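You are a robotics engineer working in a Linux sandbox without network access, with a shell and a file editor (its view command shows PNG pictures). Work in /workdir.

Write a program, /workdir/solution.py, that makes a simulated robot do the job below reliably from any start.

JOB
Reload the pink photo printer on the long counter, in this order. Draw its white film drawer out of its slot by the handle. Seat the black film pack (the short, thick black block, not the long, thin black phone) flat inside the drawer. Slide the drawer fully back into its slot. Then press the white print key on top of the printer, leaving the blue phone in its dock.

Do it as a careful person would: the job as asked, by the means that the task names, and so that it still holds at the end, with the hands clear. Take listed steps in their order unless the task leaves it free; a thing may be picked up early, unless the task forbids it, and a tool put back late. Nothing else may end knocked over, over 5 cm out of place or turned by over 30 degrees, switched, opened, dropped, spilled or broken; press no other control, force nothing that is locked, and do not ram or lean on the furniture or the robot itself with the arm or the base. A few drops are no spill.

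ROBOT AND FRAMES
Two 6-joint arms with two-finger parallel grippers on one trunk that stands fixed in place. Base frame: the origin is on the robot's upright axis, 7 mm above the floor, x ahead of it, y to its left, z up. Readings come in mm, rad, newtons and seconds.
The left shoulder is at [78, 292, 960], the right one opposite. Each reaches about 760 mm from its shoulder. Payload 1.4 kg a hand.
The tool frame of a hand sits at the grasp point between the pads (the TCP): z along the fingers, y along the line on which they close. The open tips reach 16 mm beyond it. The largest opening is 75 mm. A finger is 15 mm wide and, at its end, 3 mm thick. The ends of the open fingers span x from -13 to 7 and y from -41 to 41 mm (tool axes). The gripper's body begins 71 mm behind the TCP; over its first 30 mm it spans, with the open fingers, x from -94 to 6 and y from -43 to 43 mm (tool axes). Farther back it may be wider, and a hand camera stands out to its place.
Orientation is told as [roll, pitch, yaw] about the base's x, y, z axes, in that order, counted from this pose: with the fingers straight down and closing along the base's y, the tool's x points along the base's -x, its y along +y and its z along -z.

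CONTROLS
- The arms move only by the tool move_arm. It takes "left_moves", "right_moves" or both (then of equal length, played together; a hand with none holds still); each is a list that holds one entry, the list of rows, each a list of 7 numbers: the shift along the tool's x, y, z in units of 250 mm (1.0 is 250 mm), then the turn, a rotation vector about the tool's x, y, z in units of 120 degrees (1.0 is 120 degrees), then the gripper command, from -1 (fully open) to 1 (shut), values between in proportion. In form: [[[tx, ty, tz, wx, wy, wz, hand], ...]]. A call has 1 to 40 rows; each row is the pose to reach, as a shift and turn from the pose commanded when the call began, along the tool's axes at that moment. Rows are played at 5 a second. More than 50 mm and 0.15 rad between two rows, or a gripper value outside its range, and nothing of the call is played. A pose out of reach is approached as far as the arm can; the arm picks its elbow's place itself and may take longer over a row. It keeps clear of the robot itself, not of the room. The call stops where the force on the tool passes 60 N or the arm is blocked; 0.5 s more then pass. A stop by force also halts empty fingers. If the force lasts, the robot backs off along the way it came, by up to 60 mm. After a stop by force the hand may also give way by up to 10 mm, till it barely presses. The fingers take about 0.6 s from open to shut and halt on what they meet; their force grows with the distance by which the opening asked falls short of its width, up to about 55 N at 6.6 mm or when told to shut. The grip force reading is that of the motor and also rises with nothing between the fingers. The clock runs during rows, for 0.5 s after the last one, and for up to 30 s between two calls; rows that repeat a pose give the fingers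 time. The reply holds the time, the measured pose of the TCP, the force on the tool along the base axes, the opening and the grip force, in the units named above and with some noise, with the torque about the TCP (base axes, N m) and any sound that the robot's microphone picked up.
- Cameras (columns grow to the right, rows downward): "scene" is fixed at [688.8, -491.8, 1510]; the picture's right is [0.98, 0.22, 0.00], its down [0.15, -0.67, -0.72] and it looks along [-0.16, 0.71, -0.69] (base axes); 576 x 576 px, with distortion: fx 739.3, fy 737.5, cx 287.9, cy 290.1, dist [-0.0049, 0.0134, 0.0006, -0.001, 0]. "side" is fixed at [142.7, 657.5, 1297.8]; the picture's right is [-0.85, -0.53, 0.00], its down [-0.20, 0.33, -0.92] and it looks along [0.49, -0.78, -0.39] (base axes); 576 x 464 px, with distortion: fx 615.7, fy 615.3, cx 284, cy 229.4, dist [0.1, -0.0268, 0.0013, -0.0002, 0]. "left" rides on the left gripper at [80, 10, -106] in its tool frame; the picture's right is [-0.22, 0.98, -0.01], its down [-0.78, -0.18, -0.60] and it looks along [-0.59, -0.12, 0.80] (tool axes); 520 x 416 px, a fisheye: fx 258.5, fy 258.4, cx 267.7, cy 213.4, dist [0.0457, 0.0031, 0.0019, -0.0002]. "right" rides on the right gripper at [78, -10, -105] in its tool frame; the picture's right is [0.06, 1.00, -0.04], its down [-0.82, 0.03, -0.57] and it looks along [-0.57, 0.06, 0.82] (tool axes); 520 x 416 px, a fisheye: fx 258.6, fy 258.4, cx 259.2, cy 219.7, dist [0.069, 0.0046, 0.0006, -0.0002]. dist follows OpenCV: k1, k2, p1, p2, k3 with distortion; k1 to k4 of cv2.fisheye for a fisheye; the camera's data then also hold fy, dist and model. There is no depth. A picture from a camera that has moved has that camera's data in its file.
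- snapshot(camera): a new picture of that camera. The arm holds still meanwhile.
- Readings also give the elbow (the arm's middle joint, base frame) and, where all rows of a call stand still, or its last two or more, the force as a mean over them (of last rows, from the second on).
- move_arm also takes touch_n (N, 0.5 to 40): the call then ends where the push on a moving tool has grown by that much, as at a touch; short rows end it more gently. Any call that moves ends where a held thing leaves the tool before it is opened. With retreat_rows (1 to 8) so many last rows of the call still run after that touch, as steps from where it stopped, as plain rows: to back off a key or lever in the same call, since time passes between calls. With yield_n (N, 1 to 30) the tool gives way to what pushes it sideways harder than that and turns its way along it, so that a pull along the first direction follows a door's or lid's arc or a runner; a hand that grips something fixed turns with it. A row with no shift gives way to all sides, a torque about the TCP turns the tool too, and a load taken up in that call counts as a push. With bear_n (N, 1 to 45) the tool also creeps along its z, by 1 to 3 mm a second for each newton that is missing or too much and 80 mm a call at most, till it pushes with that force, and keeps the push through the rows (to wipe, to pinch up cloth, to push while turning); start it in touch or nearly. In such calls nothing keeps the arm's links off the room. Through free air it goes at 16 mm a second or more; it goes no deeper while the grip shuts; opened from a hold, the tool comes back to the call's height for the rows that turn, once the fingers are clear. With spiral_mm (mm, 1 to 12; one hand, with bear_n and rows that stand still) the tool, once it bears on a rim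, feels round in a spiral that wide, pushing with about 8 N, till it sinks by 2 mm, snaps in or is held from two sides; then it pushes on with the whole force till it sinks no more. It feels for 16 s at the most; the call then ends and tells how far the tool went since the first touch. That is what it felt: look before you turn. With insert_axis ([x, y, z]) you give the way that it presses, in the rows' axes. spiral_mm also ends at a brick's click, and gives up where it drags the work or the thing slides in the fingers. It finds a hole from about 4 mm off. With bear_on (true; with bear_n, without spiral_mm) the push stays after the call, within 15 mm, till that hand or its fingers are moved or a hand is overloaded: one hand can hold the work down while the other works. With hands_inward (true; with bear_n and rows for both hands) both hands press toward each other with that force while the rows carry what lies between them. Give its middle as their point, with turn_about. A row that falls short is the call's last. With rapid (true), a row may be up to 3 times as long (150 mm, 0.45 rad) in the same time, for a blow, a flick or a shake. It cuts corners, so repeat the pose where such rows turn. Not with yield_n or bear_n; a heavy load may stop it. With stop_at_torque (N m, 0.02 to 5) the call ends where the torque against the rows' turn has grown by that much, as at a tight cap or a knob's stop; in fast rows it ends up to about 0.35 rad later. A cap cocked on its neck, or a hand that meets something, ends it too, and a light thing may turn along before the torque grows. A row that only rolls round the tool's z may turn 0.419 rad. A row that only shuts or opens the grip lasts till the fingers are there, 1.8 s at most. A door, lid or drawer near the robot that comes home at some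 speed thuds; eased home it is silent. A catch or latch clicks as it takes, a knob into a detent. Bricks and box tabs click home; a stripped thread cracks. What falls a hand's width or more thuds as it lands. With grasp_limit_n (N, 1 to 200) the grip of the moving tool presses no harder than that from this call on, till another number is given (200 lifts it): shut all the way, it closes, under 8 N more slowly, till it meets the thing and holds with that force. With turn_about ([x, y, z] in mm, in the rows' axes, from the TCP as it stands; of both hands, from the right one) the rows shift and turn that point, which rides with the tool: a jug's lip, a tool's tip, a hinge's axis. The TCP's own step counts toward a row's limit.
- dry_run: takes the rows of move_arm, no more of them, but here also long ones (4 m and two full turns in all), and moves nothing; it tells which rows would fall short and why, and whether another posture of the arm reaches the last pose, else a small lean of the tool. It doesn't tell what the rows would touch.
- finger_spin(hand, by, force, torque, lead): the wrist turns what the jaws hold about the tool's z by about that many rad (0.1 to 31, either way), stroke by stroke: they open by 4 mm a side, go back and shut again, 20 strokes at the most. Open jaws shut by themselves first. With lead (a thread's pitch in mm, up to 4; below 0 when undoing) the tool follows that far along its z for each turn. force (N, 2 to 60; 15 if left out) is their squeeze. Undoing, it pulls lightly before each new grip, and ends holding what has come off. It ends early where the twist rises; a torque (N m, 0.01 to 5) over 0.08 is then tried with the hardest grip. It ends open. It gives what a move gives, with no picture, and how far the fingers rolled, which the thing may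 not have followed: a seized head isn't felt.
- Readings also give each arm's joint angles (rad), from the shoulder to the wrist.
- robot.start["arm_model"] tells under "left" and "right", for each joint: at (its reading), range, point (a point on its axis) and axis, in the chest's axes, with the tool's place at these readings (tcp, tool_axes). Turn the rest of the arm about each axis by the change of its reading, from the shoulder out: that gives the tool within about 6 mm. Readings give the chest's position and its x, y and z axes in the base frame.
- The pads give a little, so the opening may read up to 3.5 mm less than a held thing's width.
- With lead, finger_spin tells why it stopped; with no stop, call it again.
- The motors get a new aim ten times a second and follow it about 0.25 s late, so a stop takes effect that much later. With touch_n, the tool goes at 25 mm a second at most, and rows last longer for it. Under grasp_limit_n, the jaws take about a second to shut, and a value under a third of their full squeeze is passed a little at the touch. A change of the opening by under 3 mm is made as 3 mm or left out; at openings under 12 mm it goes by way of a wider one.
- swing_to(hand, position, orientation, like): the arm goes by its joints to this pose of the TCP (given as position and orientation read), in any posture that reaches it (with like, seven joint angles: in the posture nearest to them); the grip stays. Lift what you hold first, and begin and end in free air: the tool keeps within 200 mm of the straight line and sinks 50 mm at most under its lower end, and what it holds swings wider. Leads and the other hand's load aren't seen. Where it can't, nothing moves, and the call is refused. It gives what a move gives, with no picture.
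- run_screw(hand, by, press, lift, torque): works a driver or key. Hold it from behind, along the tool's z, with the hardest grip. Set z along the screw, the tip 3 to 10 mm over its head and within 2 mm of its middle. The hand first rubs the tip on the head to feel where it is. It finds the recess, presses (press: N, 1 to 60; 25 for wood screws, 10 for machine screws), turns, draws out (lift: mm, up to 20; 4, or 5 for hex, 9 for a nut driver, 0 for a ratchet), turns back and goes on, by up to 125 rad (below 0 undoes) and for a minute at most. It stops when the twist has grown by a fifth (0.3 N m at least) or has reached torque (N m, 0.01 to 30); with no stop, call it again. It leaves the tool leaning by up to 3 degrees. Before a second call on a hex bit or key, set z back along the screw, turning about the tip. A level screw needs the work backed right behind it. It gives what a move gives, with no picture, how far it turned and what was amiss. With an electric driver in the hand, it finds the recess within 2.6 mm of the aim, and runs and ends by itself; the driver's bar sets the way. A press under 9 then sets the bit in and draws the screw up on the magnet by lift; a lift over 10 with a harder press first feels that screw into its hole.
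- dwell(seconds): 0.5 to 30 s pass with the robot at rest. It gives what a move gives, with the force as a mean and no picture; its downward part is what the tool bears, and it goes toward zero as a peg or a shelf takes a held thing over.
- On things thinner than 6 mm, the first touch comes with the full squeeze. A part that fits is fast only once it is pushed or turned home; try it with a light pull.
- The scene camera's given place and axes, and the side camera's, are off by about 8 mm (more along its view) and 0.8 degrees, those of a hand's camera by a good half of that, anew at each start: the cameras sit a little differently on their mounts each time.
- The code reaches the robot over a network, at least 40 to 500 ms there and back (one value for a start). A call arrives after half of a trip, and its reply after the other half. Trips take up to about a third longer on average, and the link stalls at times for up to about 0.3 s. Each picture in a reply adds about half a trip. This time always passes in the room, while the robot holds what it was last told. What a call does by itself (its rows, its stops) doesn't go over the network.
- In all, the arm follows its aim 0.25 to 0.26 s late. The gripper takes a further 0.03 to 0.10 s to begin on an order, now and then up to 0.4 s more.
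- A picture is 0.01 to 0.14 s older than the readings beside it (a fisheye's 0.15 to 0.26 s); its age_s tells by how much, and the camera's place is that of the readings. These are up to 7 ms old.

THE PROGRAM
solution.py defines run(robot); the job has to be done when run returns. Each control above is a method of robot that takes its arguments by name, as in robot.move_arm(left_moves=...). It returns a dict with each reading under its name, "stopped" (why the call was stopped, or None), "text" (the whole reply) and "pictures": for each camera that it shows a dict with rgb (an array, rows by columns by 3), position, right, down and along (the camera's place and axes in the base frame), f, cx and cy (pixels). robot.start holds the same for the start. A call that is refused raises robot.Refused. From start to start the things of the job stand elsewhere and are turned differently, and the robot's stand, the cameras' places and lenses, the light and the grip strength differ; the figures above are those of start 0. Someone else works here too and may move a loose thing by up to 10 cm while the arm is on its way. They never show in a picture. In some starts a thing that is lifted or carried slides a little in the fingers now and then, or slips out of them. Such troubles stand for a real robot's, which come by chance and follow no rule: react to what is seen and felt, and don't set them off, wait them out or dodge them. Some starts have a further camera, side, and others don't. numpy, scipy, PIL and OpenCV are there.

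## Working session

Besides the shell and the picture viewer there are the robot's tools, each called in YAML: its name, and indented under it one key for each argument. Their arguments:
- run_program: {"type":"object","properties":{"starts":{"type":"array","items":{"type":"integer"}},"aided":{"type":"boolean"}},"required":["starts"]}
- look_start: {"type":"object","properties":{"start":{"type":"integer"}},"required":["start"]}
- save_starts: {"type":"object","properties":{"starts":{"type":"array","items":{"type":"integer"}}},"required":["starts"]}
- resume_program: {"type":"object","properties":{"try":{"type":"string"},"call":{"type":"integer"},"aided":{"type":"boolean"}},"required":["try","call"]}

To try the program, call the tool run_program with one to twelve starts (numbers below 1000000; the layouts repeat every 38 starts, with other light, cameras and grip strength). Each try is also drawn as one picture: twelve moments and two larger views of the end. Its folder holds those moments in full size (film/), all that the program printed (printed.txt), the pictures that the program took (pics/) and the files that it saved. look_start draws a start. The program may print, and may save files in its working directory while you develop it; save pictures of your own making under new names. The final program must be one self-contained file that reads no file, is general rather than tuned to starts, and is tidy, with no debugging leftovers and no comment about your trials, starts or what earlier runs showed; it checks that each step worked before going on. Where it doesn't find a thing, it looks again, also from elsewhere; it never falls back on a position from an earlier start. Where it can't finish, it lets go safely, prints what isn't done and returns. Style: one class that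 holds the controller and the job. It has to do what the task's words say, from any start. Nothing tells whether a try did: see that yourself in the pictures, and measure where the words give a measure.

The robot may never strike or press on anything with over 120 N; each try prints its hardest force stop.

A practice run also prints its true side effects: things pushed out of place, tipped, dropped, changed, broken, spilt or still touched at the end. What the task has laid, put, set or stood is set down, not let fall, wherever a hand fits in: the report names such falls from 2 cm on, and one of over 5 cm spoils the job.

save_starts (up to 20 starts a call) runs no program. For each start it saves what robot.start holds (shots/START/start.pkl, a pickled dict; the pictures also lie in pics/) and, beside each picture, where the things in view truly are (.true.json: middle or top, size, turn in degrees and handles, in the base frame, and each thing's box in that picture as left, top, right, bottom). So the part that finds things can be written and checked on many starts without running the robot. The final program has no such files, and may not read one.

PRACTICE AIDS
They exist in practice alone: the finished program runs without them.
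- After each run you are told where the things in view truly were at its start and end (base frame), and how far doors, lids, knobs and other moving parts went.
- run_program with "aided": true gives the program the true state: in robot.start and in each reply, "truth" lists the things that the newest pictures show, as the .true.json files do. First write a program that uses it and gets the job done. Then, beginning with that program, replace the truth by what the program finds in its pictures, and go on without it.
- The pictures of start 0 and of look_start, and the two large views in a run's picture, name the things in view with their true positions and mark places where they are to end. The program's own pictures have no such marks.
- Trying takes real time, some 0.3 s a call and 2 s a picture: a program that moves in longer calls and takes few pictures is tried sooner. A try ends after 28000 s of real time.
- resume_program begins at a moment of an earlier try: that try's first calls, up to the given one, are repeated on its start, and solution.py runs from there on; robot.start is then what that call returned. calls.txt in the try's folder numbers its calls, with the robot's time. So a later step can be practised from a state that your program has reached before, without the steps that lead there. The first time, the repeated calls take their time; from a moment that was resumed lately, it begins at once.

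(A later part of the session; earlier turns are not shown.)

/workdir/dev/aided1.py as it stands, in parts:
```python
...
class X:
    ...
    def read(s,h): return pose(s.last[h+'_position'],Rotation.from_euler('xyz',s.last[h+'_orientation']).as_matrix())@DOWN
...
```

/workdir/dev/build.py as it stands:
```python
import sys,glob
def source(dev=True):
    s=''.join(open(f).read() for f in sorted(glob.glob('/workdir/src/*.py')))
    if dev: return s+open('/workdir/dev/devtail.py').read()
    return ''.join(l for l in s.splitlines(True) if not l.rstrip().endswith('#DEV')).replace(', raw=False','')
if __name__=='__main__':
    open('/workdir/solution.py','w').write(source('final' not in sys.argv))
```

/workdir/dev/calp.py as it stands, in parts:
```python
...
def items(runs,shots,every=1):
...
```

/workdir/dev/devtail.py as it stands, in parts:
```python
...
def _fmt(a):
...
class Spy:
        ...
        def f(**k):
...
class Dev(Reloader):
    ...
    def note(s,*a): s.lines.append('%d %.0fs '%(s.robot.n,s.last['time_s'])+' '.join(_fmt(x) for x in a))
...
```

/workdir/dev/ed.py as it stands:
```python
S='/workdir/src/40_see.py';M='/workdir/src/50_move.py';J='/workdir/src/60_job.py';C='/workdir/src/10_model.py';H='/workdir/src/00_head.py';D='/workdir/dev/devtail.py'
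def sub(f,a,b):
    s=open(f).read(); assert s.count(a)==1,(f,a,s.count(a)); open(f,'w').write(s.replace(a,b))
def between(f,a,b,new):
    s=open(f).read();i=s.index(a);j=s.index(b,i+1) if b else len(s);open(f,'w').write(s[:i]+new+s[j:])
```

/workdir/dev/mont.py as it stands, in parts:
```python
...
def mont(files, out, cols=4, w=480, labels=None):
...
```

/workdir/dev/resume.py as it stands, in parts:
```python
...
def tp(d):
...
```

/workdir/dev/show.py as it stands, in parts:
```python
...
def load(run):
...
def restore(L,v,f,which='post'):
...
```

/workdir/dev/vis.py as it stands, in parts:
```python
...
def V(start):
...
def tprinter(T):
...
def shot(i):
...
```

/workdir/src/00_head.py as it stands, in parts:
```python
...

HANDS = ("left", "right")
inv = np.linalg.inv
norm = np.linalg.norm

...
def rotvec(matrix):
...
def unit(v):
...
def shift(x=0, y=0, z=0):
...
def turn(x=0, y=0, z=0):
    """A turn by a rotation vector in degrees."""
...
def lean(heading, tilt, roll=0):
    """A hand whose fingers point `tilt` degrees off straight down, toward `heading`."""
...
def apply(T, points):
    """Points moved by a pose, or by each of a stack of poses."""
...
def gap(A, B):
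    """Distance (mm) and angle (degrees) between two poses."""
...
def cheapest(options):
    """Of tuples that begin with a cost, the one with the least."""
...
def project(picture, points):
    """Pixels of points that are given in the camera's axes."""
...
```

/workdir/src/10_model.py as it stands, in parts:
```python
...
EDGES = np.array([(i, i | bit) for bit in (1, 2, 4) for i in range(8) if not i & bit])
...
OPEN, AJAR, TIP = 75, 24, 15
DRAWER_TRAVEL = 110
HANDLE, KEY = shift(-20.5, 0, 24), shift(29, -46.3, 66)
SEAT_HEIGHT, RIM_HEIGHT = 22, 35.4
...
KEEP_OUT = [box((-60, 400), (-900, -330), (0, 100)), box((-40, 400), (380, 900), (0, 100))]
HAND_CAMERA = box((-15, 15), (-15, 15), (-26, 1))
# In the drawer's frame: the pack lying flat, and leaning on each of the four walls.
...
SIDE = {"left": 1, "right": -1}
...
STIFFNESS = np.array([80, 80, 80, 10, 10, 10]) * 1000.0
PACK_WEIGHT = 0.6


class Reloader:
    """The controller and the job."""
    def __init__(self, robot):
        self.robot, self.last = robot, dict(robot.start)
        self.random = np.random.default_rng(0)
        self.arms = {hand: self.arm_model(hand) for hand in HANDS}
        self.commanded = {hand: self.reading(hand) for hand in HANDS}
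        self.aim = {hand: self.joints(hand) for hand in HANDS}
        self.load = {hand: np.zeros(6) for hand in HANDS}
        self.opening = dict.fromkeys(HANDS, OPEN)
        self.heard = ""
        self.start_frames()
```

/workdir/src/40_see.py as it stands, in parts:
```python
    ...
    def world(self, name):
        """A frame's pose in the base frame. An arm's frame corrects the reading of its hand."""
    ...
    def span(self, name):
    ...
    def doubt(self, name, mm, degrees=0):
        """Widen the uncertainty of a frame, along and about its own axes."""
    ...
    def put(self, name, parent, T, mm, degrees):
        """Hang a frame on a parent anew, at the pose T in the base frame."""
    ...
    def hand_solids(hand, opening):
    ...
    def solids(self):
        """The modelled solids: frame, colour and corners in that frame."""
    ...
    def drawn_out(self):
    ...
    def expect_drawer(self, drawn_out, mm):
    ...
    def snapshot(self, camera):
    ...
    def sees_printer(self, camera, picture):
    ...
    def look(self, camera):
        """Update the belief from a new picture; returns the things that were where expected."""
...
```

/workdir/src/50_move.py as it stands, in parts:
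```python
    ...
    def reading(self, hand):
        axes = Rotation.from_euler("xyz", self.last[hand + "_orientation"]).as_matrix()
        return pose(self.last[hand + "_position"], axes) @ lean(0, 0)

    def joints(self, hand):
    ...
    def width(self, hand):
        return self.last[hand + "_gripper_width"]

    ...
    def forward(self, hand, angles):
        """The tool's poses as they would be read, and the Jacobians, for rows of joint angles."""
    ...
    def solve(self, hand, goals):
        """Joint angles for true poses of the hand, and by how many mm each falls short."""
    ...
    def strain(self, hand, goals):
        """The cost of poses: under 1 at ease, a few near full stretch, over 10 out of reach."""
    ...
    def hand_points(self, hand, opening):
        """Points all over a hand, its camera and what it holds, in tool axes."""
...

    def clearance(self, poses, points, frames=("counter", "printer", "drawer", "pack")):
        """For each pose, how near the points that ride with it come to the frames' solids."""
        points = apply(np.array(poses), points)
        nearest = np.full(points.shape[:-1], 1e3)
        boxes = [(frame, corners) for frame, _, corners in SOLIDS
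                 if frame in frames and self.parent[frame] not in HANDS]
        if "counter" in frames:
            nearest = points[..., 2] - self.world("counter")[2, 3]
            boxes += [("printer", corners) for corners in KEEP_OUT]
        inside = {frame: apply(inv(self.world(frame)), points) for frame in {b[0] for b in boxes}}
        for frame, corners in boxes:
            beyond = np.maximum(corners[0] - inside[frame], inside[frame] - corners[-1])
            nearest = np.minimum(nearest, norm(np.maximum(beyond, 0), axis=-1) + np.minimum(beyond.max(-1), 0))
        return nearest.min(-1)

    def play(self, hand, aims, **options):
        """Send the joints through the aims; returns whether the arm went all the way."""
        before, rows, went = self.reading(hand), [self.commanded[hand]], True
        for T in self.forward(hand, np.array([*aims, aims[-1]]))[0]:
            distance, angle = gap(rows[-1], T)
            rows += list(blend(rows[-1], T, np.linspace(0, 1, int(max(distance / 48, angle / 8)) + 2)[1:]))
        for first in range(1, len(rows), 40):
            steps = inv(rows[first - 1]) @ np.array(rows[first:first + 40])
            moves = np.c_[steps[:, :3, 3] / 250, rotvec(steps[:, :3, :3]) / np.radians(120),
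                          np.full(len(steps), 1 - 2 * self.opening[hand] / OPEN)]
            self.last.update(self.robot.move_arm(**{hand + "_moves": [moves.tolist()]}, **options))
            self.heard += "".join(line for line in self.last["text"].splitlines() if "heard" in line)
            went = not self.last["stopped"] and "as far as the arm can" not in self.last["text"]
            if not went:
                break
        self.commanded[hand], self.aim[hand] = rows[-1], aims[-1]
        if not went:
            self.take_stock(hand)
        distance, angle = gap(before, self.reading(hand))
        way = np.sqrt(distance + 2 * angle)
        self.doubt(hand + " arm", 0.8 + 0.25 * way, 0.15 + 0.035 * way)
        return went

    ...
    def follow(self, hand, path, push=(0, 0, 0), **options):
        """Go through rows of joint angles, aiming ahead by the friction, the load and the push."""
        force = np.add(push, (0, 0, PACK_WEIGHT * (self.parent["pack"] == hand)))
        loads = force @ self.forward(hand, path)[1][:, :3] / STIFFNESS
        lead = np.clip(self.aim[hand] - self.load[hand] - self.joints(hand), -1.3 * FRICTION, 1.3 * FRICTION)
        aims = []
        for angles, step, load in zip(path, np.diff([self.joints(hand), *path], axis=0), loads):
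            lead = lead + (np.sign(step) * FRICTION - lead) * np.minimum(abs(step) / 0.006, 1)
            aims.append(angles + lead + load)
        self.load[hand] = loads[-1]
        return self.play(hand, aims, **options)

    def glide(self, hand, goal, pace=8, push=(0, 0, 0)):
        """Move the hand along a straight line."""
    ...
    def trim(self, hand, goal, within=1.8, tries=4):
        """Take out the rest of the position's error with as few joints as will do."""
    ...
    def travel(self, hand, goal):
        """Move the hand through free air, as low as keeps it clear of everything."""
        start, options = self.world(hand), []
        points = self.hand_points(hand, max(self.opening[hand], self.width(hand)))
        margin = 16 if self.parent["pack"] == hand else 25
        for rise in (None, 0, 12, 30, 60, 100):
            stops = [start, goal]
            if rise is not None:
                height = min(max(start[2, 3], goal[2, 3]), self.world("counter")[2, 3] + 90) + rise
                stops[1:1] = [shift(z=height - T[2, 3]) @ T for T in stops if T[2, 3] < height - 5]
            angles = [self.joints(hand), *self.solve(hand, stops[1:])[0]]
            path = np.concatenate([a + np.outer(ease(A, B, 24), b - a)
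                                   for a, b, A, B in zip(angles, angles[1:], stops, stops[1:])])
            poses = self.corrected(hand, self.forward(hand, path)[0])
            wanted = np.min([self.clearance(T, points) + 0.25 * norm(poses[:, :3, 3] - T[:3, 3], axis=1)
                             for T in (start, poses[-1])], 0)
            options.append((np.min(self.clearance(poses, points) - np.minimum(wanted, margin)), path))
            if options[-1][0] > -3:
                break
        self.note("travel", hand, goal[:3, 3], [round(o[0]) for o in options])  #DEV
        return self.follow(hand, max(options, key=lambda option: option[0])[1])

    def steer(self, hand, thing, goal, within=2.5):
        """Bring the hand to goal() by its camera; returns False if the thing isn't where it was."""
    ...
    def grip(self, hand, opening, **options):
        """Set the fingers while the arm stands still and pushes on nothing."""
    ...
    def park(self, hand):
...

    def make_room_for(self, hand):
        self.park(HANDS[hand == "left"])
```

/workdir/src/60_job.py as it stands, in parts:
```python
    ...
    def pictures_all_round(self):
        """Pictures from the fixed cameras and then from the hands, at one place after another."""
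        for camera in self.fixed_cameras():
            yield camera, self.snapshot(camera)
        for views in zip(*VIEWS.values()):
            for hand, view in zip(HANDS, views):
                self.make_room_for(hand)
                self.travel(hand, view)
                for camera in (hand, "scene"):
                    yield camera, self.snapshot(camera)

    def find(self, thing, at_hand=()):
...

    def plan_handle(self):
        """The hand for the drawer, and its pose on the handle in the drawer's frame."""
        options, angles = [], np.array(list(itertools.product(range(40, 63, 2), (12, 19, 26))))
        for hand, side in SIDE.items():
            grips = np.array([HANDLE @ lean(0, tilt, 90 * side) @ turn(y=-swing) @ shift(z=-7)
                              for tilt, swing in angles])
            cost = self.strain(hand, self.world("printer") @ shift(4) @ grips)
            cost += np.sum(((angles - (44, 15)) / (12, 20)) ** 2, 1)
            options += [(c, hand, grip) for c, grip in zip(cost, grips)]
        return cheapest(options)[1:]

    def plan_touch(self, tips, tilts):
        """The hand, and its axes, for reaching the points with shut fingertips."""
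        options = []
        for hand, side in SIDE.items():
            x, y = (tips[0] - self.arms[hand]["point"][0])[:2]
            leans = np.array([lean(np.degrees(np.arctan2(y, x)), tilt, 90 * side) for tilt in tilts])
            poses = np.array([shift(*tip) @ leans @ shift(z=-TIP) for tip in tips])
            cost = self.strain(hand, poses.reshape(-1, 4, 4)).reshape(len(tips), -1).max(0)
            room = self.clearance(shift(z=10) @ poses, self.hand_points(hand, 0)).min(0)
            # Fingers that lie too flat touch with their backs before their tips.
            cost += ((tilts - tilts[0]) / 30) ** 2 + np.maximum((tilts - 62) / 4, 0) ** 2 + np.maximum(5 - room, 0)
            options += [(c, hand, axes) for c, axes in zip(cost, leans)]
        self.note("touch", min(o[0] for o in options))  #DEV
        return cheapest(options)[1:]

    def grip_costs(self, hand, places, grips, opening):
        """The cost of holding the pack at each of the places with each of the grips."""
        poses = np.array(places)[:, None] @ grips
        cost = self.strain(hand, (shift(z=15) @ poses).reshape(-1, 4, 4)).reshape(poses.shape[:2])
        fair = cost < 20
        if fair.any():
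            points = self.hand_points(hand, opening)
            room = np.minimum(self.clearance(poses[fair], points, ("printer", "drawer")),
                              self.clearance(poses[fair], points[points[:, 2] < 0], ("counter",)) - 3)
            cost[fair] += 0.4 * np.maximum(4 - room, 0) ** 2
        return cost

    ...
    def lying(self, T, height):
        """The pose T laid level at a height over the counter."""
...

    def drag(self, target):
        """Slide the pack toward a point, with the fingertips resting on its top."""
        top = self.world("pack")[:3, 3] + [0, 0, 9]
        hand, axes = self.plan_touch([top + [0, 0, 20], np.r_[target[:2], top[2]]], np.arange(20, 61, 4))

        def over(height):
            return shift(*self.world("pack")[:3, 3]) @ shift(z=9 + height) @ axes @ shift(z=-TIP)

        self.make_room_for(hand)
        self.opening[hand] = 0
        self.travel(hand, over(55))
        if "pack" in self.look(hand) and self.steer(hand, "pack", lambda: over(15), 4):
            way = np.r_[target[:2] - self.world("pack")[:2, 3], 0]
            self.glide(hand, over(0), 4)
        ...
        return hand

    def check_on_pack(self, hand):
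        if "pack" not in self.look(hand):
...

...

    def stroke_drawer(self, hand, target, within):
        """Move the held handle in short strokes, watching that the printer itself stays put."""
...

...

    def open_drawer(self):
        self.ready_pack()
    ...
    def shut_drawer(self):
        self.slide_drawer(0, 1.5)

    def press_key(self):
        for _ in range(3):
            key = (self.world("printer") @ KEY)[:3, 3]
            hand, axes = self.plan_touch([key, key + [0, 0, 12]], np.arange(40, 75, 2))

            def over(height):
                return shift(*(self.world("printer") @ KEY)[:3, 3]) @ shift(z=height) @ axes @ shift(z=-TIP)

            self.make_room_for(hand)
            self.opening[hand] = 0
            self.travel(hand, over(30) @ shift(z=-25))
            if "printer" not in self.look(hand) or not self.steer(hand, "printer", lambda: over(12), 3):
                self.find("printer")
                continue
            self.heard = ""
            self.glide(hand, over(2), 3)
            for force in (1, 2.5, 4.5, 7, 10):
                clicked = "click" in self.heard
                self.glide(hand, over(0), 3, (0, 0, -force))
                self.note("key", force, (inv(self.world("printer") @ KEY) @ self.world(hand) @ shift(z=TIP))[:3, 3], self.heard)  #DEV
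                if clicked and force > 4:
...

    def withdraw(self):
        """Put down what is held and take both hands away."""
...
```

resume_program:
  try: "009_start4"
  call: 116
  aided: true

```text
start 4: the program ran to its end; ended at 213 s after 19 calls; force stops 0; side effects: photo printer is still touched; picture: runs/012_start4/film.png
truly, at the start (base frame, mm): film drawer middle [794.0, 38.0, 822.0], slid to 0.0 (shut 0.0, open 110.0); film pack middle [562.0, -168.0, 814.0], turned -12.0 degrees; photo printer print key middle [773.0, -9.0, 868.0], slid to -0.0 (shut 0.0, open 3.0); trip form middle [585.0, 448.0, 805.0], its own corners [[650.0, 559.0, 805.0], [502.0, 546.0, 805.0], [521.0, 337.0, 805.0], [668.0, 350.0, 805.0]], 100% lying open
truly, at the end (base frame, mm): film drawer middle [805.0, 43.0, 822.0], slid to 0.2 (shut 0.0, open 110.0); film pack middle [803.0, 41.0, 827.0], turned -86.0 degrees; photo printer print key middle [786.0, -5.0, 868.0], slid to -0.0 (shut 0.0, open 3.0); photo printer middle [855.0, 9.0, 838.0], turned -86.0 degrees; mobile phone middle [859.0, 69.0, 871.0], turned 95.0 degrees; photo printer cord middle [1037.0, 28.0, 826.0]; second counter top drawer middle [696.0, -207.0, 613.0], slid to 42.9 (shut 0.0, open 448.0); trip form middle [585.0, 448.0, 805.0], its own corners [[650.0, 559.0, 805.0], [502.0, 546.0, 805.0], [521.0, 337.0, 805.0], [668.0, 350.0, 805.0]], 100% lying open; charging pad middle [874.0, 310.0, 812.0], turned -80.0 degrees; photo printer plug middle [1119.0, -4.0, 890.0], turned -87.0 degrees; worksheet middle [835.0, -200.0, 563.0], its own corners [[904.0, -91.0, 563.0], [756.0, -99.0, 563.0], [767.0, -308.0, 563.0], [915.0, -300.0, 563.0]], 100%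 lying open; mobile phone middle [614.0, -383.0, 809.0], turned 85.0 degrees; charging pad cord middle [1029.0, 284.0, 815.0]; charging pad plug middle [1106.0, 245.0, 890.0], turned -87.0 degrees; printer bed middle [853.0, -444.0, 865.0], slid to 0.0 (shut -50.0, open 65.0); paper stack middle [592.0, 709.0, 811.0], turned -2.0 degrees
truly, parts that move: film drawer slides from 0 (shut) to 110 (open) mm: 0 at the start, 0 to 109.1 on the way, 0.2 at the end; photo printer print key slides from 0 (shut) to 3 (open) mm: -0 at the start, -0 to 2.7 on the way, -0 at the end; second counter top drawer slides from 0 (shut) to 448 (open) mm: 42.9 at the start, 42.9 to 42.9 on the way, 42.9 at the end; printer bed slides from -50 (shut) to 65 (open) mm: 0 at the start, 0 to 0 on the way, 0 at the end; print head slides from -65 (shut) to 80 (open) mm: 0 at the start, 0 to 0 on the way, 0 at the end; printer gantry slides from 0 (shut) to 66 (open) mm: 0.1 at the start, 0.1 to 0.1 on the way, 0.1 at the end
3 key -0.0 [741.0 36.3 805.0 2.3] out 0.2 axz 0.000 F [-0.8, -0.2, 3.8] [-1.0 -0.60 -4.1] 
6 key 0.8 [741.0 36.3 805.0 2.3] out 0.2 axz 0.000 F [-2.4, -1.0, 6.3] [-2.1 0.90 -6.7] 
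9 key 1.6 [741.0 36.3 805.0 2.3] out 0.2 axz 0.000 F [-8.0, -4.2, 11.0] [-1.1 -0.10 -10.4] heard: click
12 key 1.8 [741.0 36.3 805.0 2.3] out 0.2 axz 0.000 F [1.7, 1.1, 8.9] [-2.0 -0.50 -12.1] heard: click
15 key 2.7 [741.0 36.3 805.0 2.3] out 0.2 axz 0.000 F [-3.2, -0.9, 12.1] [-1.9 -0.50 -14.5] heard: click
19 key -0.0 [741.0 36.3 805.0 2.3] out 0.2 axz 0.000 F [6.8, 3.2, -1.0] [0.20 -0.10 -0.50] heard: click
24 key -0.0 [751.0 38.6 805.0 4.6] out 0.2 axz 0.000 F [11.0, 6.2, -3.2] [-4.7 -6.1 -5.7] heard: click
```

```bash
cd /workdir/dev && cut -c1-400 ../runs/012_start4/notes.txt; python3 - <<'E'
from show import *
np.set_printoptions(precision=2)
L,v=load('009_start4');f=[f for f in L['fits'] if f['key'][0]==115][-1];restore(L,v,f)
q=v.joints('right');T,J=v.forward('right',q[None]);print(q,v.arms['right']['low'],v.arms['right']['high'])
for F in (5,10,15,19,24):
    a=q+np.array([0,0,-F])@J[0,:3]/STIFFNESS;A=v.forward('right',a[None])[0][0];print(F,a,A[:3,3]-T[0,:3,3],gap(A,T[0]))
E
```

```text
3 198s     glide right [758.5 -12.8 877.0] err [-1.0 -0.60 -2.1] 0.25 q 0.65 w 0.00
5 199s     glide right [758.5 -12.8 877.0] err [-2.1 0.90 -4.7] 0.75 q 0.64 w 0.00
7 199s !! move_arm None [heard: click]
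7 200s     glide right [758.5 -12.8 877.0] err [-1.1 -0.10 -8.4] 1.4 q 0.61 w 0.00
9 202s     glide right [758.5 -12.8 877.0] err [-2.0 -0.50 -10.1] 1.1 q 0.64 w 0.00
11 204s     glide right [758.5 -12.8 877.0] err [-1.9 -0.50 -12.5] 2.0 q 0.63 w 0.00
13 204s !! move_arm stopped in row 7 (right hand): the arm was blocked (hand on something outside); the commanded pose is now the measured one [stops so far: 1 stopped in row 7 (right hand): the arm was blocked (hand on something outside); the commanded pose is now the measured one]
14 207s !! swing_to None [stops so far: 1]
14 208s     glide right [758.5 -12.8 877.0] err [0.20 -0.10 1.5] 1.8 q 0.65 w 0.00
16 208s !! move_arm stopped in row 10 (right hand): the arm was blocked (hand on something outside); the commanded pose is now the measured one [stops so far: 2 stopped in row 10 (right hand): the arm was blocked (hand on something outside); the commanded pose is now the measured one]
17 211s !! swing_to None [stops so far: 2]
17 212s     glide right [758.5 -12.8 877.0] err [-4.7 -6.1 -3.7] 2.6 q 0.73 w 0.00
19 212s   fit right printer OK 0.71 272 P [740.3 36.5 805.6 2.9] out 0.47 arm [-15.7 -2.4 -2.6]
[ 0.47  1.42  0.63 -0.28  1.65 -1.54] [-2.53 -1.49  0.36 -1.49  0.08 -2.01] [2.97 2.01 3.   1.49 3.06 2.01]
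5 [ 0.47  1.47  0.66 -0.17  1.65 -1.51] [-15.94  -6.97 -74.47] (np.float64(76.47810751326439), np.float64(10.93849133380414))
10 [ 0.47  1.52  0.69 -0.05  1.64 -1.49] [ -41.04  -18.54 -145.14] (np.float64(151.96311559651267), np.float64(21.882701129081546))
15 [ 0.47  1.56  0.72  0.06  1.64 -1.47] [ -74.54  -34.33 -210.31] (np.float64(225.75265457248497), np.float64(32.83124635490185))
19 [ 0.47  1.6   0.74  0.16  1.63 -1.45] [-106.72  -49.67 -257.47] (np.float64(283.1028791080387), np.float64(41.592253220563))
24 [ 0.47  1.65  0.77  0.27  1.63 -1.43] [-152.63  -71.69 -309.13] (np.float64(352.13348953137046), np.float64(52.544995736576396))
```

```bash
cd /workdir/dev && cat > x1.py <<'E'
def test(d):
    h='right';G=d.world(h)
    def show(*a):
        d.snapshot('scene');print(*a,'key',d.T['photo printer print key']['now'],tp(d),'F',d.last[h+'_ft_force'],_fmt((d.world(h)-G)[:3,3]),_fmt(gap(G,d.world(h))),d.last['time_s'])
    for down in (6,12,18,25):
        ax=(d.reading(h)[:3,:3].T@[0,0,-1.]).tolist()
        d.last.update(d.robot.move_arm(right_moves=[[[0,0,0,0,0,0,1]]*10],bear_n=down,insert_axis=ax,bear_on=True));show(down)
    print('\n'.join(d.lines)[:1500])
E
python3 resume.py 009_start4 116 x1.py
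```

```text
(no output)
```

resume_program:
  try: "009_start4"
  call: 116
  aided: true

```text
start 4: the program ran to its end; ended at 206 s after 10 calls; force stops 0; side effects: photo printer is still touched; picture: runs/013_start4/film.png
truly, at the start (base frame, mm): film drawer middle [794.0, 38.0, 822.0], slid to 0.0 (shut 0.0, open 110.0); film pack middle [562.0, -168.0, 814.0], turned -12.0 degrees; photo printer print key middle [773.0, -9.0, 868.0], slid to -0.0 (shut 0.0, open 3.0); trip form middle [585.0, 448.0, 805.0], its own corners [[650.0, 559.0, 805.0], [502.0, 546.0, 805.0], [521.0, 337.0, 805.0], [668.0, 350.0, 805.0]], 100% lying open
truly, at the end (base frame, mm): film drawer middle [800.0, 40.0, 822.0], slid to 0.2 (shut 0.0, open 110.0); film pack middle [802.0, 41.0, 827.0], turned -88.0 degrees; photo printer print key middle [779.0, -7.0, 868.0], slid to -0.0 (shut 0.0, open 3.0); photo printer middle [848.0, 5.0, 838.0], turned -87.0 degrees; mobile phone middle [856.0, 66.0, 871.0], turned 93.0 degrees; photo printer cord middle [1034.0, 24.0, 827.0]; trip form middle [585.0, 448.0, 805.0], its own corners [[650.0, 559.0, 805.0], [502.0, 546.0, 805.0], [521.0, 337.0, 805.0], [668.0, 350.0, 805.0]], 100% lying open; second counter top drawer middle [696.0, -207.0, 613.0], slid to 42.9 (shut 0.0, open 448.0); charging pad middle [874.0, 310.0, 812.0], turned -80.0 degrees; photo printer plug middle [1119.0, -4.0, 890.0], turned -87.0 degrees; ballpoint pen middle [609.0, -91.0, 567.0], turned -174.0 degrees; worksheet middle [835.0, -200.0, 563.0], its own corners [[904.0, -91.0, 563.0], [756.0, -99.0, 563.0], [767.0, -308.0, 563.0], [915.0, -300.0, 563.0]], 100% lying open; charging pad cord middle [1029.0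, 284.0, 815.0]; mobile phone middle [614.0, -383.0, 809.0], turned 85.0 degrees; charging pad plug middle [1106.0, 245.0, 890.0], turned -87.0 degrees; ballpoint pen middle [620.0, -288.0, 567.0], turned -177.0 degrees
truly, parts that move: film drawer slides from 0 (shut) to 110 (open) mm: 0 at the start, 0 to 0.2 on the way, 0.2 at the end; photo printer print key slides from 0 (shut) to 3 (open) mm: -0 at the start, -0 to -0 on the way, -0 at the end; second counter top drawer slides from 0 (shut) to 448 (open) mm: 42.9 at the start, 42.9 to 42.9 on the way, 42.9 at the end; printer bed slides from -50 (shut) to 65 (open) mm: 0 at the start, 0 to 0 on the way, 0 at the end
6 key -0.0 [741.0 36.3 805.0 2.3] out 0.2 axz 0.000 F [-11.7, -5.2, 5.7] [3.4 1.1 -4.0] [5.4 3.1] 198.7
12 key -0.0 [745.0 37.8 805.0 2.3] out 0.2 axz 0.000 F [-5.9, -3.1, 7.7] [8.0 2.5 -3.5] [9.1 9.5] 201.6
18 key -0.0 [745.5 37.8 805.0 2.3] out 0.2 axz 0.000 F [1.5, 0.9, 10.0] [6.4 2.0 -3.3] [7.5 14.0] 203.5
25 key -0.0 [746.0 37.6 805.0 2.9] out 0.2 axz 0.000 F [-0.5, -0.6, 8.0] [1.7 2.1 -5.5] [6.1 17.8] 205.3
7 202s !! move_arm None [right hand out of reach, approached as far as the arm can: row 5 (row 5: the arm is stretched; short by 0.0 mm and 0.0 rad)]
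9 204s !! move_arm None [right hand out of reach, approached as far as the arm can: row 4 (row 4: the arm is stretched; short by 0.0 mm and 0.0 rad)]
```

```bash
cd /workdir/dev && python3 - <<'E'
from ed import *
sub(H,'HANDS = ("left", "right")\n','HANDS = ("left", "right")\nOTHER = {"left": "right", "right": "left"}\n')
sub(C,'HANDLE, KEY = shift(-20.5, 0, 24), shift(29, -46.3, 66)','''HANDLE, KEY = shift(-20.5, 0, 24), (32, -46.3, 66)
CORNERS = {"left": (11, 57, 62), "right": (11, -57, 62)}''')
sub(C,'PACK_WEIGHT = 0.6\n','PACK_WEIGHT = 0.6\n# An arm counts as blocked if a joint is held farther than this from its aim (rad).\nMOST_DEFLECTION = 0.33\n')
sub(C,'''        self.heard = ""
''','''        self.heard = ""
        self.drawer_force, self.needs_steadying = 1.5, False
''')
sub(M,'''        lead = np.clip(self.aim''','''        loads /= max(abs(loads).max() / MOST_DEFLECTION, 1)
        lead = np.clip(self.aim''')
between(M,'    def clearance','    def play','''    def clearance(self, poses, points, frames=SURROUNDINGS):
        """For each pose, how near the points that ride with it come to the frames' solids."""
        points = apply(np.array(poses), points)
        nearest = np.full(points.shape[:-1], 1e3)
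        boxes = [(frame, corners) for frame, _, corners in self.solids()
                 if frame in frames and self.parent[frame] not in HANDS]
        if "counter" in frames:
            nearest = points[..., 2] - self.world("counter")[2, 3]
            boxes += [("printer", corners) for corners in KEEP_OUT]
        inside = {frame: apply(inv(self.world(frame)), points) for frame in {b[0] for b in boxes}}
        for frame, corners in boxes:
            beyond = np.maximum(corners.min(0) - inside[frame], inside[frame] - corners.max(0))
            nearest = np.minimum(nearest, norm(np.maximum(beyond, 0), axis=-1) + np.minimum(beyond.max(-1), 0))
        return nearest.min(-1)

''')
sub(C,'HAND_CAMERA =','SURROUNDINGS = ("counter", "printer", "drawer", "pack")\nHAND_CAMERA =')
sub(M,'''        margin = 16 if self.parent["pack"] == hand else 25
''','''        margin, frames = 16 if self.parent["pack"] == hand else 25, (*SURROUNDINGS, OTHER[hand])
''')
sub(M,'self.clearance(T, points) +','self.clearance(T, points, frames) +')
sub(M,'self.clearance(poses, points) -','self.clearance(poses, points, frames) -')
between(M,'\n    def make_room_for',None,'')
s=open(J).read().replace('self.make_room_for(hand)','self.park(OTHER[hand])');open(J,'w').write(s)
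between(J,'    def plan_handle','    def grip_costs','''    def plan_handle(self):
        """The hand for the drawer, and its pose on the handle in the drawer's frame."""
        # Beside a hand that steadies the printer, it has to come more from its own side.
        swings, aside = ((33, 40), 8) if self.needs_steadying else ((12, 19, 26), 0)
        options, angles = [], np.array(list(itertools.product(range(36, 63, 2), swings)))
        for hand, side in SIDE.items():
            grips = np.array([HANDLE @ shift(y=aside * side) @ lean(0, tilt, 90 * side) @ turn(y=-swing)
                              @ shift(z=-7) for tilt, swing in angles])
            cost = self.strain(hand, self.world("printer") @ shift(4) @ grips)
            cost += np.sum(((angles - (44, 15)) / (12, 20)) ** 2, 1)
            options += [(c, hand, grip) for c, grip in zip(cost, grips)]
        return cheapest(options)[1:]

    def plan_touch(self, tips, tilts, hands=HANDS, heading=None):
        """The hand, and its axes, for reaching the points with shut fingertips."""
        options = []
        for hand in hands:
            x, y = (tips[0] - self.arms[hand]["point"][0])[:2]
            farthest = np.degrees(np.arctan2(y, x)) - 8 * SIDE[hand]
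            leans = np.array([lean(heading or farthest, tilt, 90 * SIDE[hand]) for tilt in tilts])
            poses = np.array([shift(*tip) @ shift(z=10) @ leans @ shift(z=-TIP) for tip in tips])
            cost = self.strain(hand, poses.reshape(-1, 4, 4)).reshape(len(tips), -1).max(0)
            room = self.clearance(poses, self.hand_points(hand, 0)).min(0)
            cost += ((tilts - tilts[0]) / 30) ** 2 + np.maximum(5 - room, 0)
            options += [(c, hand, axes) for c, axes in zip(cost, leans)]
        self.note("touch", min(o[0] for o in options))  #DEV
        return cheapest(options)[1:]

''')
between(J,'    def drag','    def check_on_pack','''    def touch(self, hand, axes, thing, spot):
        """Bring the shut fingertips onto a spot of a thing; returns that pose, None if it is gone."""
        def over(height):
            return shift(*apply(self.world(thing), spot)[0]) @ shift(z=height) @ axes @ shift(z=-TIP)

        self.park(OTHER[hand])
        self.opening[hand] = 0
        self.travel(hand, over(35) @ shift(z=-25))
        if thing not in self.look(hand) or not self.steer(hand, thing, lambda: over(14), 3):
            return None
        self.glide(hand, over(2), 3)
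        return over(0)

    def lift_off(self, hand):
        self.glide(hand, shift(z=45) @ self.world(hand) @ shift(z=-10))

    def drag(self, target):
        """Slide the pack toward a point, with the fingertips resting on its top."""
        top = apply(self.world("pack"), (0, 0, 9))[0]
        hand, axes = self.plan_touch([top, np.r_[target[:2], top[2]]], np.arange(20, 61, 4))
        on_top = self.touch(hand, axes, "pack", (0, 0, 9))
        if on_top is not None:
            way = np.r_[target[:2] - self.world("pack")[:2, 3], 0]
            self.glide(hand, on_top, push=(0, 0, -3))
            self.glide(hand, shift(*way) @ on_top, 6, unit(way) + (0, 0, -3))
            self.put("pack", "counter", shift(*way) @ self.world("pack"), (10, 10, 0), (0, 0, 8))
            self.grip(hand, 0)
            self.lift_off(hand)
        return hand

''')
between(J,'    def stroke_drawer','    def open_drawer','''    def steady_printer(self, hand):
        """Lean the fingertips on the printer's near corner, so that it can't slide."""
        printer = self.lying(self.world("printer"), 0)
        heading = np.degrees(rotvec(printer[:3, :3])[2]) - 46 * SIDE[hand]
        axes = self.plan_touch(apply(printer, CORNERS[hand]), np.arange(50, 83, 2), [hand], heading)[1]
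        on_corner = self.touch(hand, axes, "printer", CORNERS[hand])
        if on_corner is not None:
            for force in (2, 12):
                self.glide(hand, on_corner, 3, (0, 0, -force))

    def take_handle(self, hand, grip):
        def before(distance):
            return self.world("drawer") @ grip @ shift(z=-distance)

        self.opening[hand] = AJAR
        self.travel(hand, shift(z=25) @ before(50))
        if "printer" not in self.look(hand) or not self.steer(hand, "printer", lambda: before(22)):
            return False
        self.glide(hand, before(0), 6)
        self.trim(hand, before(0), 2.5, 2)
        self.note("at handle", (inv(before(0)) @ self.world(hand))[:3, 3])  #DEV
        self.grip(hand, 0, grasp_limit_n=200)
        return True

    def printer_in_scene(self):
        """The printer's pose as the scene camera sees it now, which no give of the arms affects."""
        self.sees_printer("scene", self.snapshot("scene"))
        return inv(self.world("scene camera")) @ self.world("printer")

    def haul(self, hand, distance, force, stood):
        """Move the held handle inward; returns the hand's lag, and how far the printer has slid."""
        inward, start = self.world("printer")[:3, 0], self.world(hand)
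        self.glide(hand, shift(*inward * distance) @ start, 3, inward * np.sign(distance) * force)
        moved = (self.world(hand) - start)[:3, 3] @ inward
        self.expect_drawer(self.drawn_out() - moved, 3)
        # Whatever part of the way the drawer did not slide, the printer did.
        share = np.zeros(len(self.cov))
        share[[self.span("printer").start, self.span("drawer").start]] = moved / 2, -moved / 2
        self.cov += np.outer(share, share)
        self.doubt("printer", (1, 2, 0), (0, 0, 1.5))
        self.doubt(hand + " arm", 2, 0.5)
        slid = (inv(stood) @ self.printer_in_scene())[0, 3]
        self.look(hand)
        self.note("haul", distance, force, "lag", abs(distance) - abs(moved), "slid", slid, "out", self.drawn_out())  #DEV
        return abs(distance) - abs(moved), slid

    def stroke_drawer(self, hand, target, within):
        """Move the held handle in short strokes; stop if the printer turns out to need steadying."""
        stood, steadied = self.printer_in_scene(), self.needs_steadying
        for length in [12] + [25] * 8:
            rest = self.drawn_out() - target
            lag, slid = self.haul(hand, np.sign(rest) * min(abs(rest) + 2.5, length), self.drawer_force, stood)
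            if abs(self.drawn_out() - target) < within or not 2.5 < self.width(hand) < 12:
                return
            self.drawer_force = np.clip(self.drawer_force + 0.5 * lag, 1, 13)
            self.needs_steadying |= abs(slid) > 6 or self.drawer_force > 4.5
            if abs(slid) > (12 if steadied else 6):
                self.haul(hand, -slid, 4, stood)
                return
            if self.needs_steadying and not steadied:
                return

    def slide_drawer(self, target, within):
        """Move the drawer by its handle till it is seen to be drawn out as far as the target."""
        for attempt in range(6):
            if abs(self.drawn_out() - target) < within + 0.3 * attempt:
                return
            (hand, grip), steadied = self.plan_handle(), self.needs_steadying
            if steadied:
                self.steady_printer(OTHER[hand])
            else:
                self.park(OTHER[hand])
            if self.take_handle(hand, grip):
                self.stroke_drawer(hand, target, 0.6 * within)
                self.grip(hand, AJAR - 4)
                self.glide(hand, self.world(hand) @ shift(z=-35))
                self.doubt("drawer", (3, 0, 0))
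            if steadied:
                self.lift_off(OTHER[hand])
            if "printer" not in self.look(hand):
                self.find("printer")
        raise RuntimeError(f"the drawer stays {self.drawn_out():.0f} mm out")

''')
sub(J,'self.slide_drawer(0, 1.5)','self.slide_drawer(0, 1.3)')
between(J,'    def press_key','    def withdraw','''    def press_key(self):
        for _ in range(3):
            hand, axes = self.plan_touch(apply(self.world("printer"), KEY), np.arange(40, 77, 2))
            self.heard = ""
            on_key = self.touch(hand, axes, "printer", KEY)
            if on_key is None:
                self.find("printer")
                continue
            for force in (1, 2.5, 4.5, 7, 10, 14, 18):
                clicked = "click" in self.heard
                self.glide(hand, on_key, 3, (0, 0, -force))
                self.note("key", force, (inv(self.world("printer")) @ self.world(hand) @ shift(z=TIP))[:3, 3] - KEY, self.heard)  #DEV
                if clicked and force > 4:
                    break
            self.lift_off(hand)
            if "click" in self.heard:
                return
        raise RuntimeError("the key didn't click")

''')
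E
cat > tbrace.py <<'E'
from vis import *
for i in range(20):
    st,T=shot(i);v=V(st);P,now=tprinter(T)
    v.put('counter',None,shift(z=P[2,3]),0,0);v.put('printer','counter',P,0,0);v.expect_drawer(0,0)
    v.needs_steadying=True
    h,g=v.plan_handle();o=OTHER[h]
    ax=v.plan_touch(apply(P,CORNERS[o]),np.arange(50,83,2),[o],np.degrees(rotvec(P[:3,:3])[2])-46*SIDE[o])[1]
    B=shift(*apply(P,CORNERS[o])[0])@ax@shift(z=-TIP)
    q,m=v.solve(o,[B,shift(z=14)@B]);qh,mh=v.solve(h,[P@g,P@shift(-110)@g])
    v.last[o+'_position']=B[:3,3];v.last[o+'_orientation']=Rotation.from_matrix((B@inv(lean(0,0)))[:3,:3]).as_euler('xyz');v.last[o+'_gripper_width']=0
    c=v.clearance([P@shift(-x)@g for x in (0,40,80,110)],v.hand_points(h,AJAR),(o,))
    c2=v.clearance([P@g],v.hand_points(h,AJAR),('printer','drawer','counter'))
    hk,ak=v.plan_touch(apply(P,KEY),np.arange(40,77,2));qk,_=v.solve(hk,[shift(*apply(P,KEY)[0])@shift(z=14)@ak@shift(z=-TIP)])
    print('%2d'%i,P[:3,3].round(),h[0],'t%d q%.2f'%(np.degrees(np.arccos(-g[2,2])),qh[0,2]),mh,'| brace t%d q%.2f'%(np.degrees(np.arccos(-ax[2,2])),q[0,2]),m,'clear',c.round(),c2,'| key',hk[0],'t%d q%.2f'%(np.degrees(np.arccos(-ak[2,2])),qk[0,2]))
E
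python3 tbrace.py
```

```text
 0 [723.  92. 793.] l t52 q1.13 [0. 0.] | brace t72 q0.85 [0. 0.] clear [-4. -1.  8. 19.] [0.4] | key l t60 q0.77
 1 [693.  96. 805.] l t52 q1.37 [0. 0.] | brace t72 q1.11 [0. 0.] clear [-4. -1.  8. 19.] [0.4] | key l t51 q0.82
 2 [728.  99. 798.] l t52 q1.09 [0. 0.] | brace t72 q0.79 [0. 0.] clear [-4. -1.  8. 19.] [0.4] | key l t62 q0.80
 3 [700.  73. 800.] l t52 q1.26 [0. 0.] | brace t70 q1.15 [0. 0.] clear [-4. -4.  8. 19.] [0.4] | key l t56 q0.82
 4 [740.  36. 805.] l t54 q0.82 [0. 0.] | brace t76 q0.98 [0. 0.] clear [-3.  1.  9. 21.] [0.5] | key r t74 q0.73
 5 [701. -11. 796.] l t52 q0.95 [0. 0.] | brace t70 q1.44 [0. 0.] clear [-4. -4.  8. 19.] [0.4] | key r t50 q0.77
 6 [740.  -7. 804.] r t57 q0.81 [0. 0.] | brace t74 q1.11 [0. 0.] clear [-5.  2.  7. 26.] [0.8] | key r t66 q0.78
 7 [732. -46. 795.] r t52 q0.90 [0. 0.] | brace t80 q0.93 [0. 0.] clear [-3.  3. 10. 19.] [0.4] | key r t56 q0.81
 8 [730.  97. 806.] l t52 q1.07 [0. 0.] | brace t76 q0.80 [0. 0.] clear [-2.  1.  9. 19.] [0.4] | key l t62 q0.75
 9 [720. 104. 800.] l t52 q1.17 [0. 0.] | brace t70 q0.82 [0. 0.] clear [-4. -4.  8. 19.] [0.4] | key l t58 q0.79
10 [720.  25. 791.] l t52 q0.91 [0. 0.] | brace t68 q1.20 [0. 0.] clear [-5. -4.  7. 19.] [0.4] | key r t60 q0.77
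11 [725.  63. 796.] l t52 q1.01 [0. 0.] | brace t68 q0.99 [0. 0.] clear [-5. -4.  7. 19.] [0.4] | key l t64 q0.76
12 [729. -30. 796.] r t52 q0.87 [0. 0.] | brace t80 q1.02 [0. 0.] clear [-3.  3. 10. 19.] [0.4] | key r t56 q0.79
13 [713.  84. 800.] l t52 q1.19 [0. 0.] | brace t74 q1.01 [0. 0.] clear [-4.  1.  8. 19.] [0.4] | key l t58 q0.77
14 [742.  61. 791.] l t54 q0.88 [0. 0.] | brace t68 q0.82 [0. 0.] clear [-7. -2.  7. 21.] [0.5] | key l t72 q0.72
15 [705. 150. 795.] l t52 q1.38 [0. 0.] | brace t76 q0.73 [0. 0.] clear [-2.  1.  9. 19.] [0.4] | key l t50 q0.82
16 [731.  68. 803.] l t52 q0.95 [0. 0.] | brace t65 q0.88 [0. 0.] clear [-7. -4.  7. 19.] [0.4] | key l t65 q0.76
17 [714.  39. 802.] l t52 q1.05 [0. 0.] | brace t76 q1.19 [0. 0.] clear [-2.  1.  9. 19.] [0.4] | key r t64 q0.80
18 [720. 162. 799.] l t52 q1.28 [0. 0.] | brace t82 q0.36 [12.2  6.8] clear [-6.  4. 11. 20.] [0.4] | key l t54 q0.83
19 [715.   7. 808.] l t52 q0.87 [0. 0.] | brace t68 q1.30 [0. 0.] clear [-5. -4.  7. 19.] [0.4] | key r t56 q0.76
```

```bash
cd /workdir/dev && ls ../runs/012_start4/pics | head -8; python3 - <<'E'
from show import *
L,v=load('009_start4');f=[f for f in L['fits'] if f['key'][0]==115][-1];restore(L,v,f)
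p=dict(L['start']['pictures']['scene']);im=cv2.imread(sorted(glob.glob('../runs/012_start4/pics/*scene.png'))[1])
S=4;im=cv2.resize(im,None,fx=S,fy=S,interpolation=cv2.INTER_CUBIC);im=np.clip((im/255.)**.6*255,0,255).astype(np.uint8);raw=im.copy()
T=inv(v.world('scene camera'))@shift(z=-12)@v.world('right');al=[]
for s in v.hand_solids('right',0):
    px=(project(p,apply(T,s[2]))+.5)*S;al.append(px)
    for a,b in EDGES: cv2.line(im,tuple(px[a].astype(int)),tuple(px[b].astype(int)),(0,255,0) if s[1]=='finger' else (0,200,255),1,cv2.LINE_AA)
a=np.vstack(al);lo=np.maximum(a.min(0)-130,0).astype(int);hi=(a.max(0)+200).astype(int)
mont([x[lo[1]:hi[1],lo[0]:hi[0]] for x in (raw,im)],'/workdir/view/a.png',2,750)
E
```

```text
146_scene.json
146_scene.png
148_scene.json
148_scene.png
150_scene.json
150_scene.png
152_scene.json
152_scene.png
```

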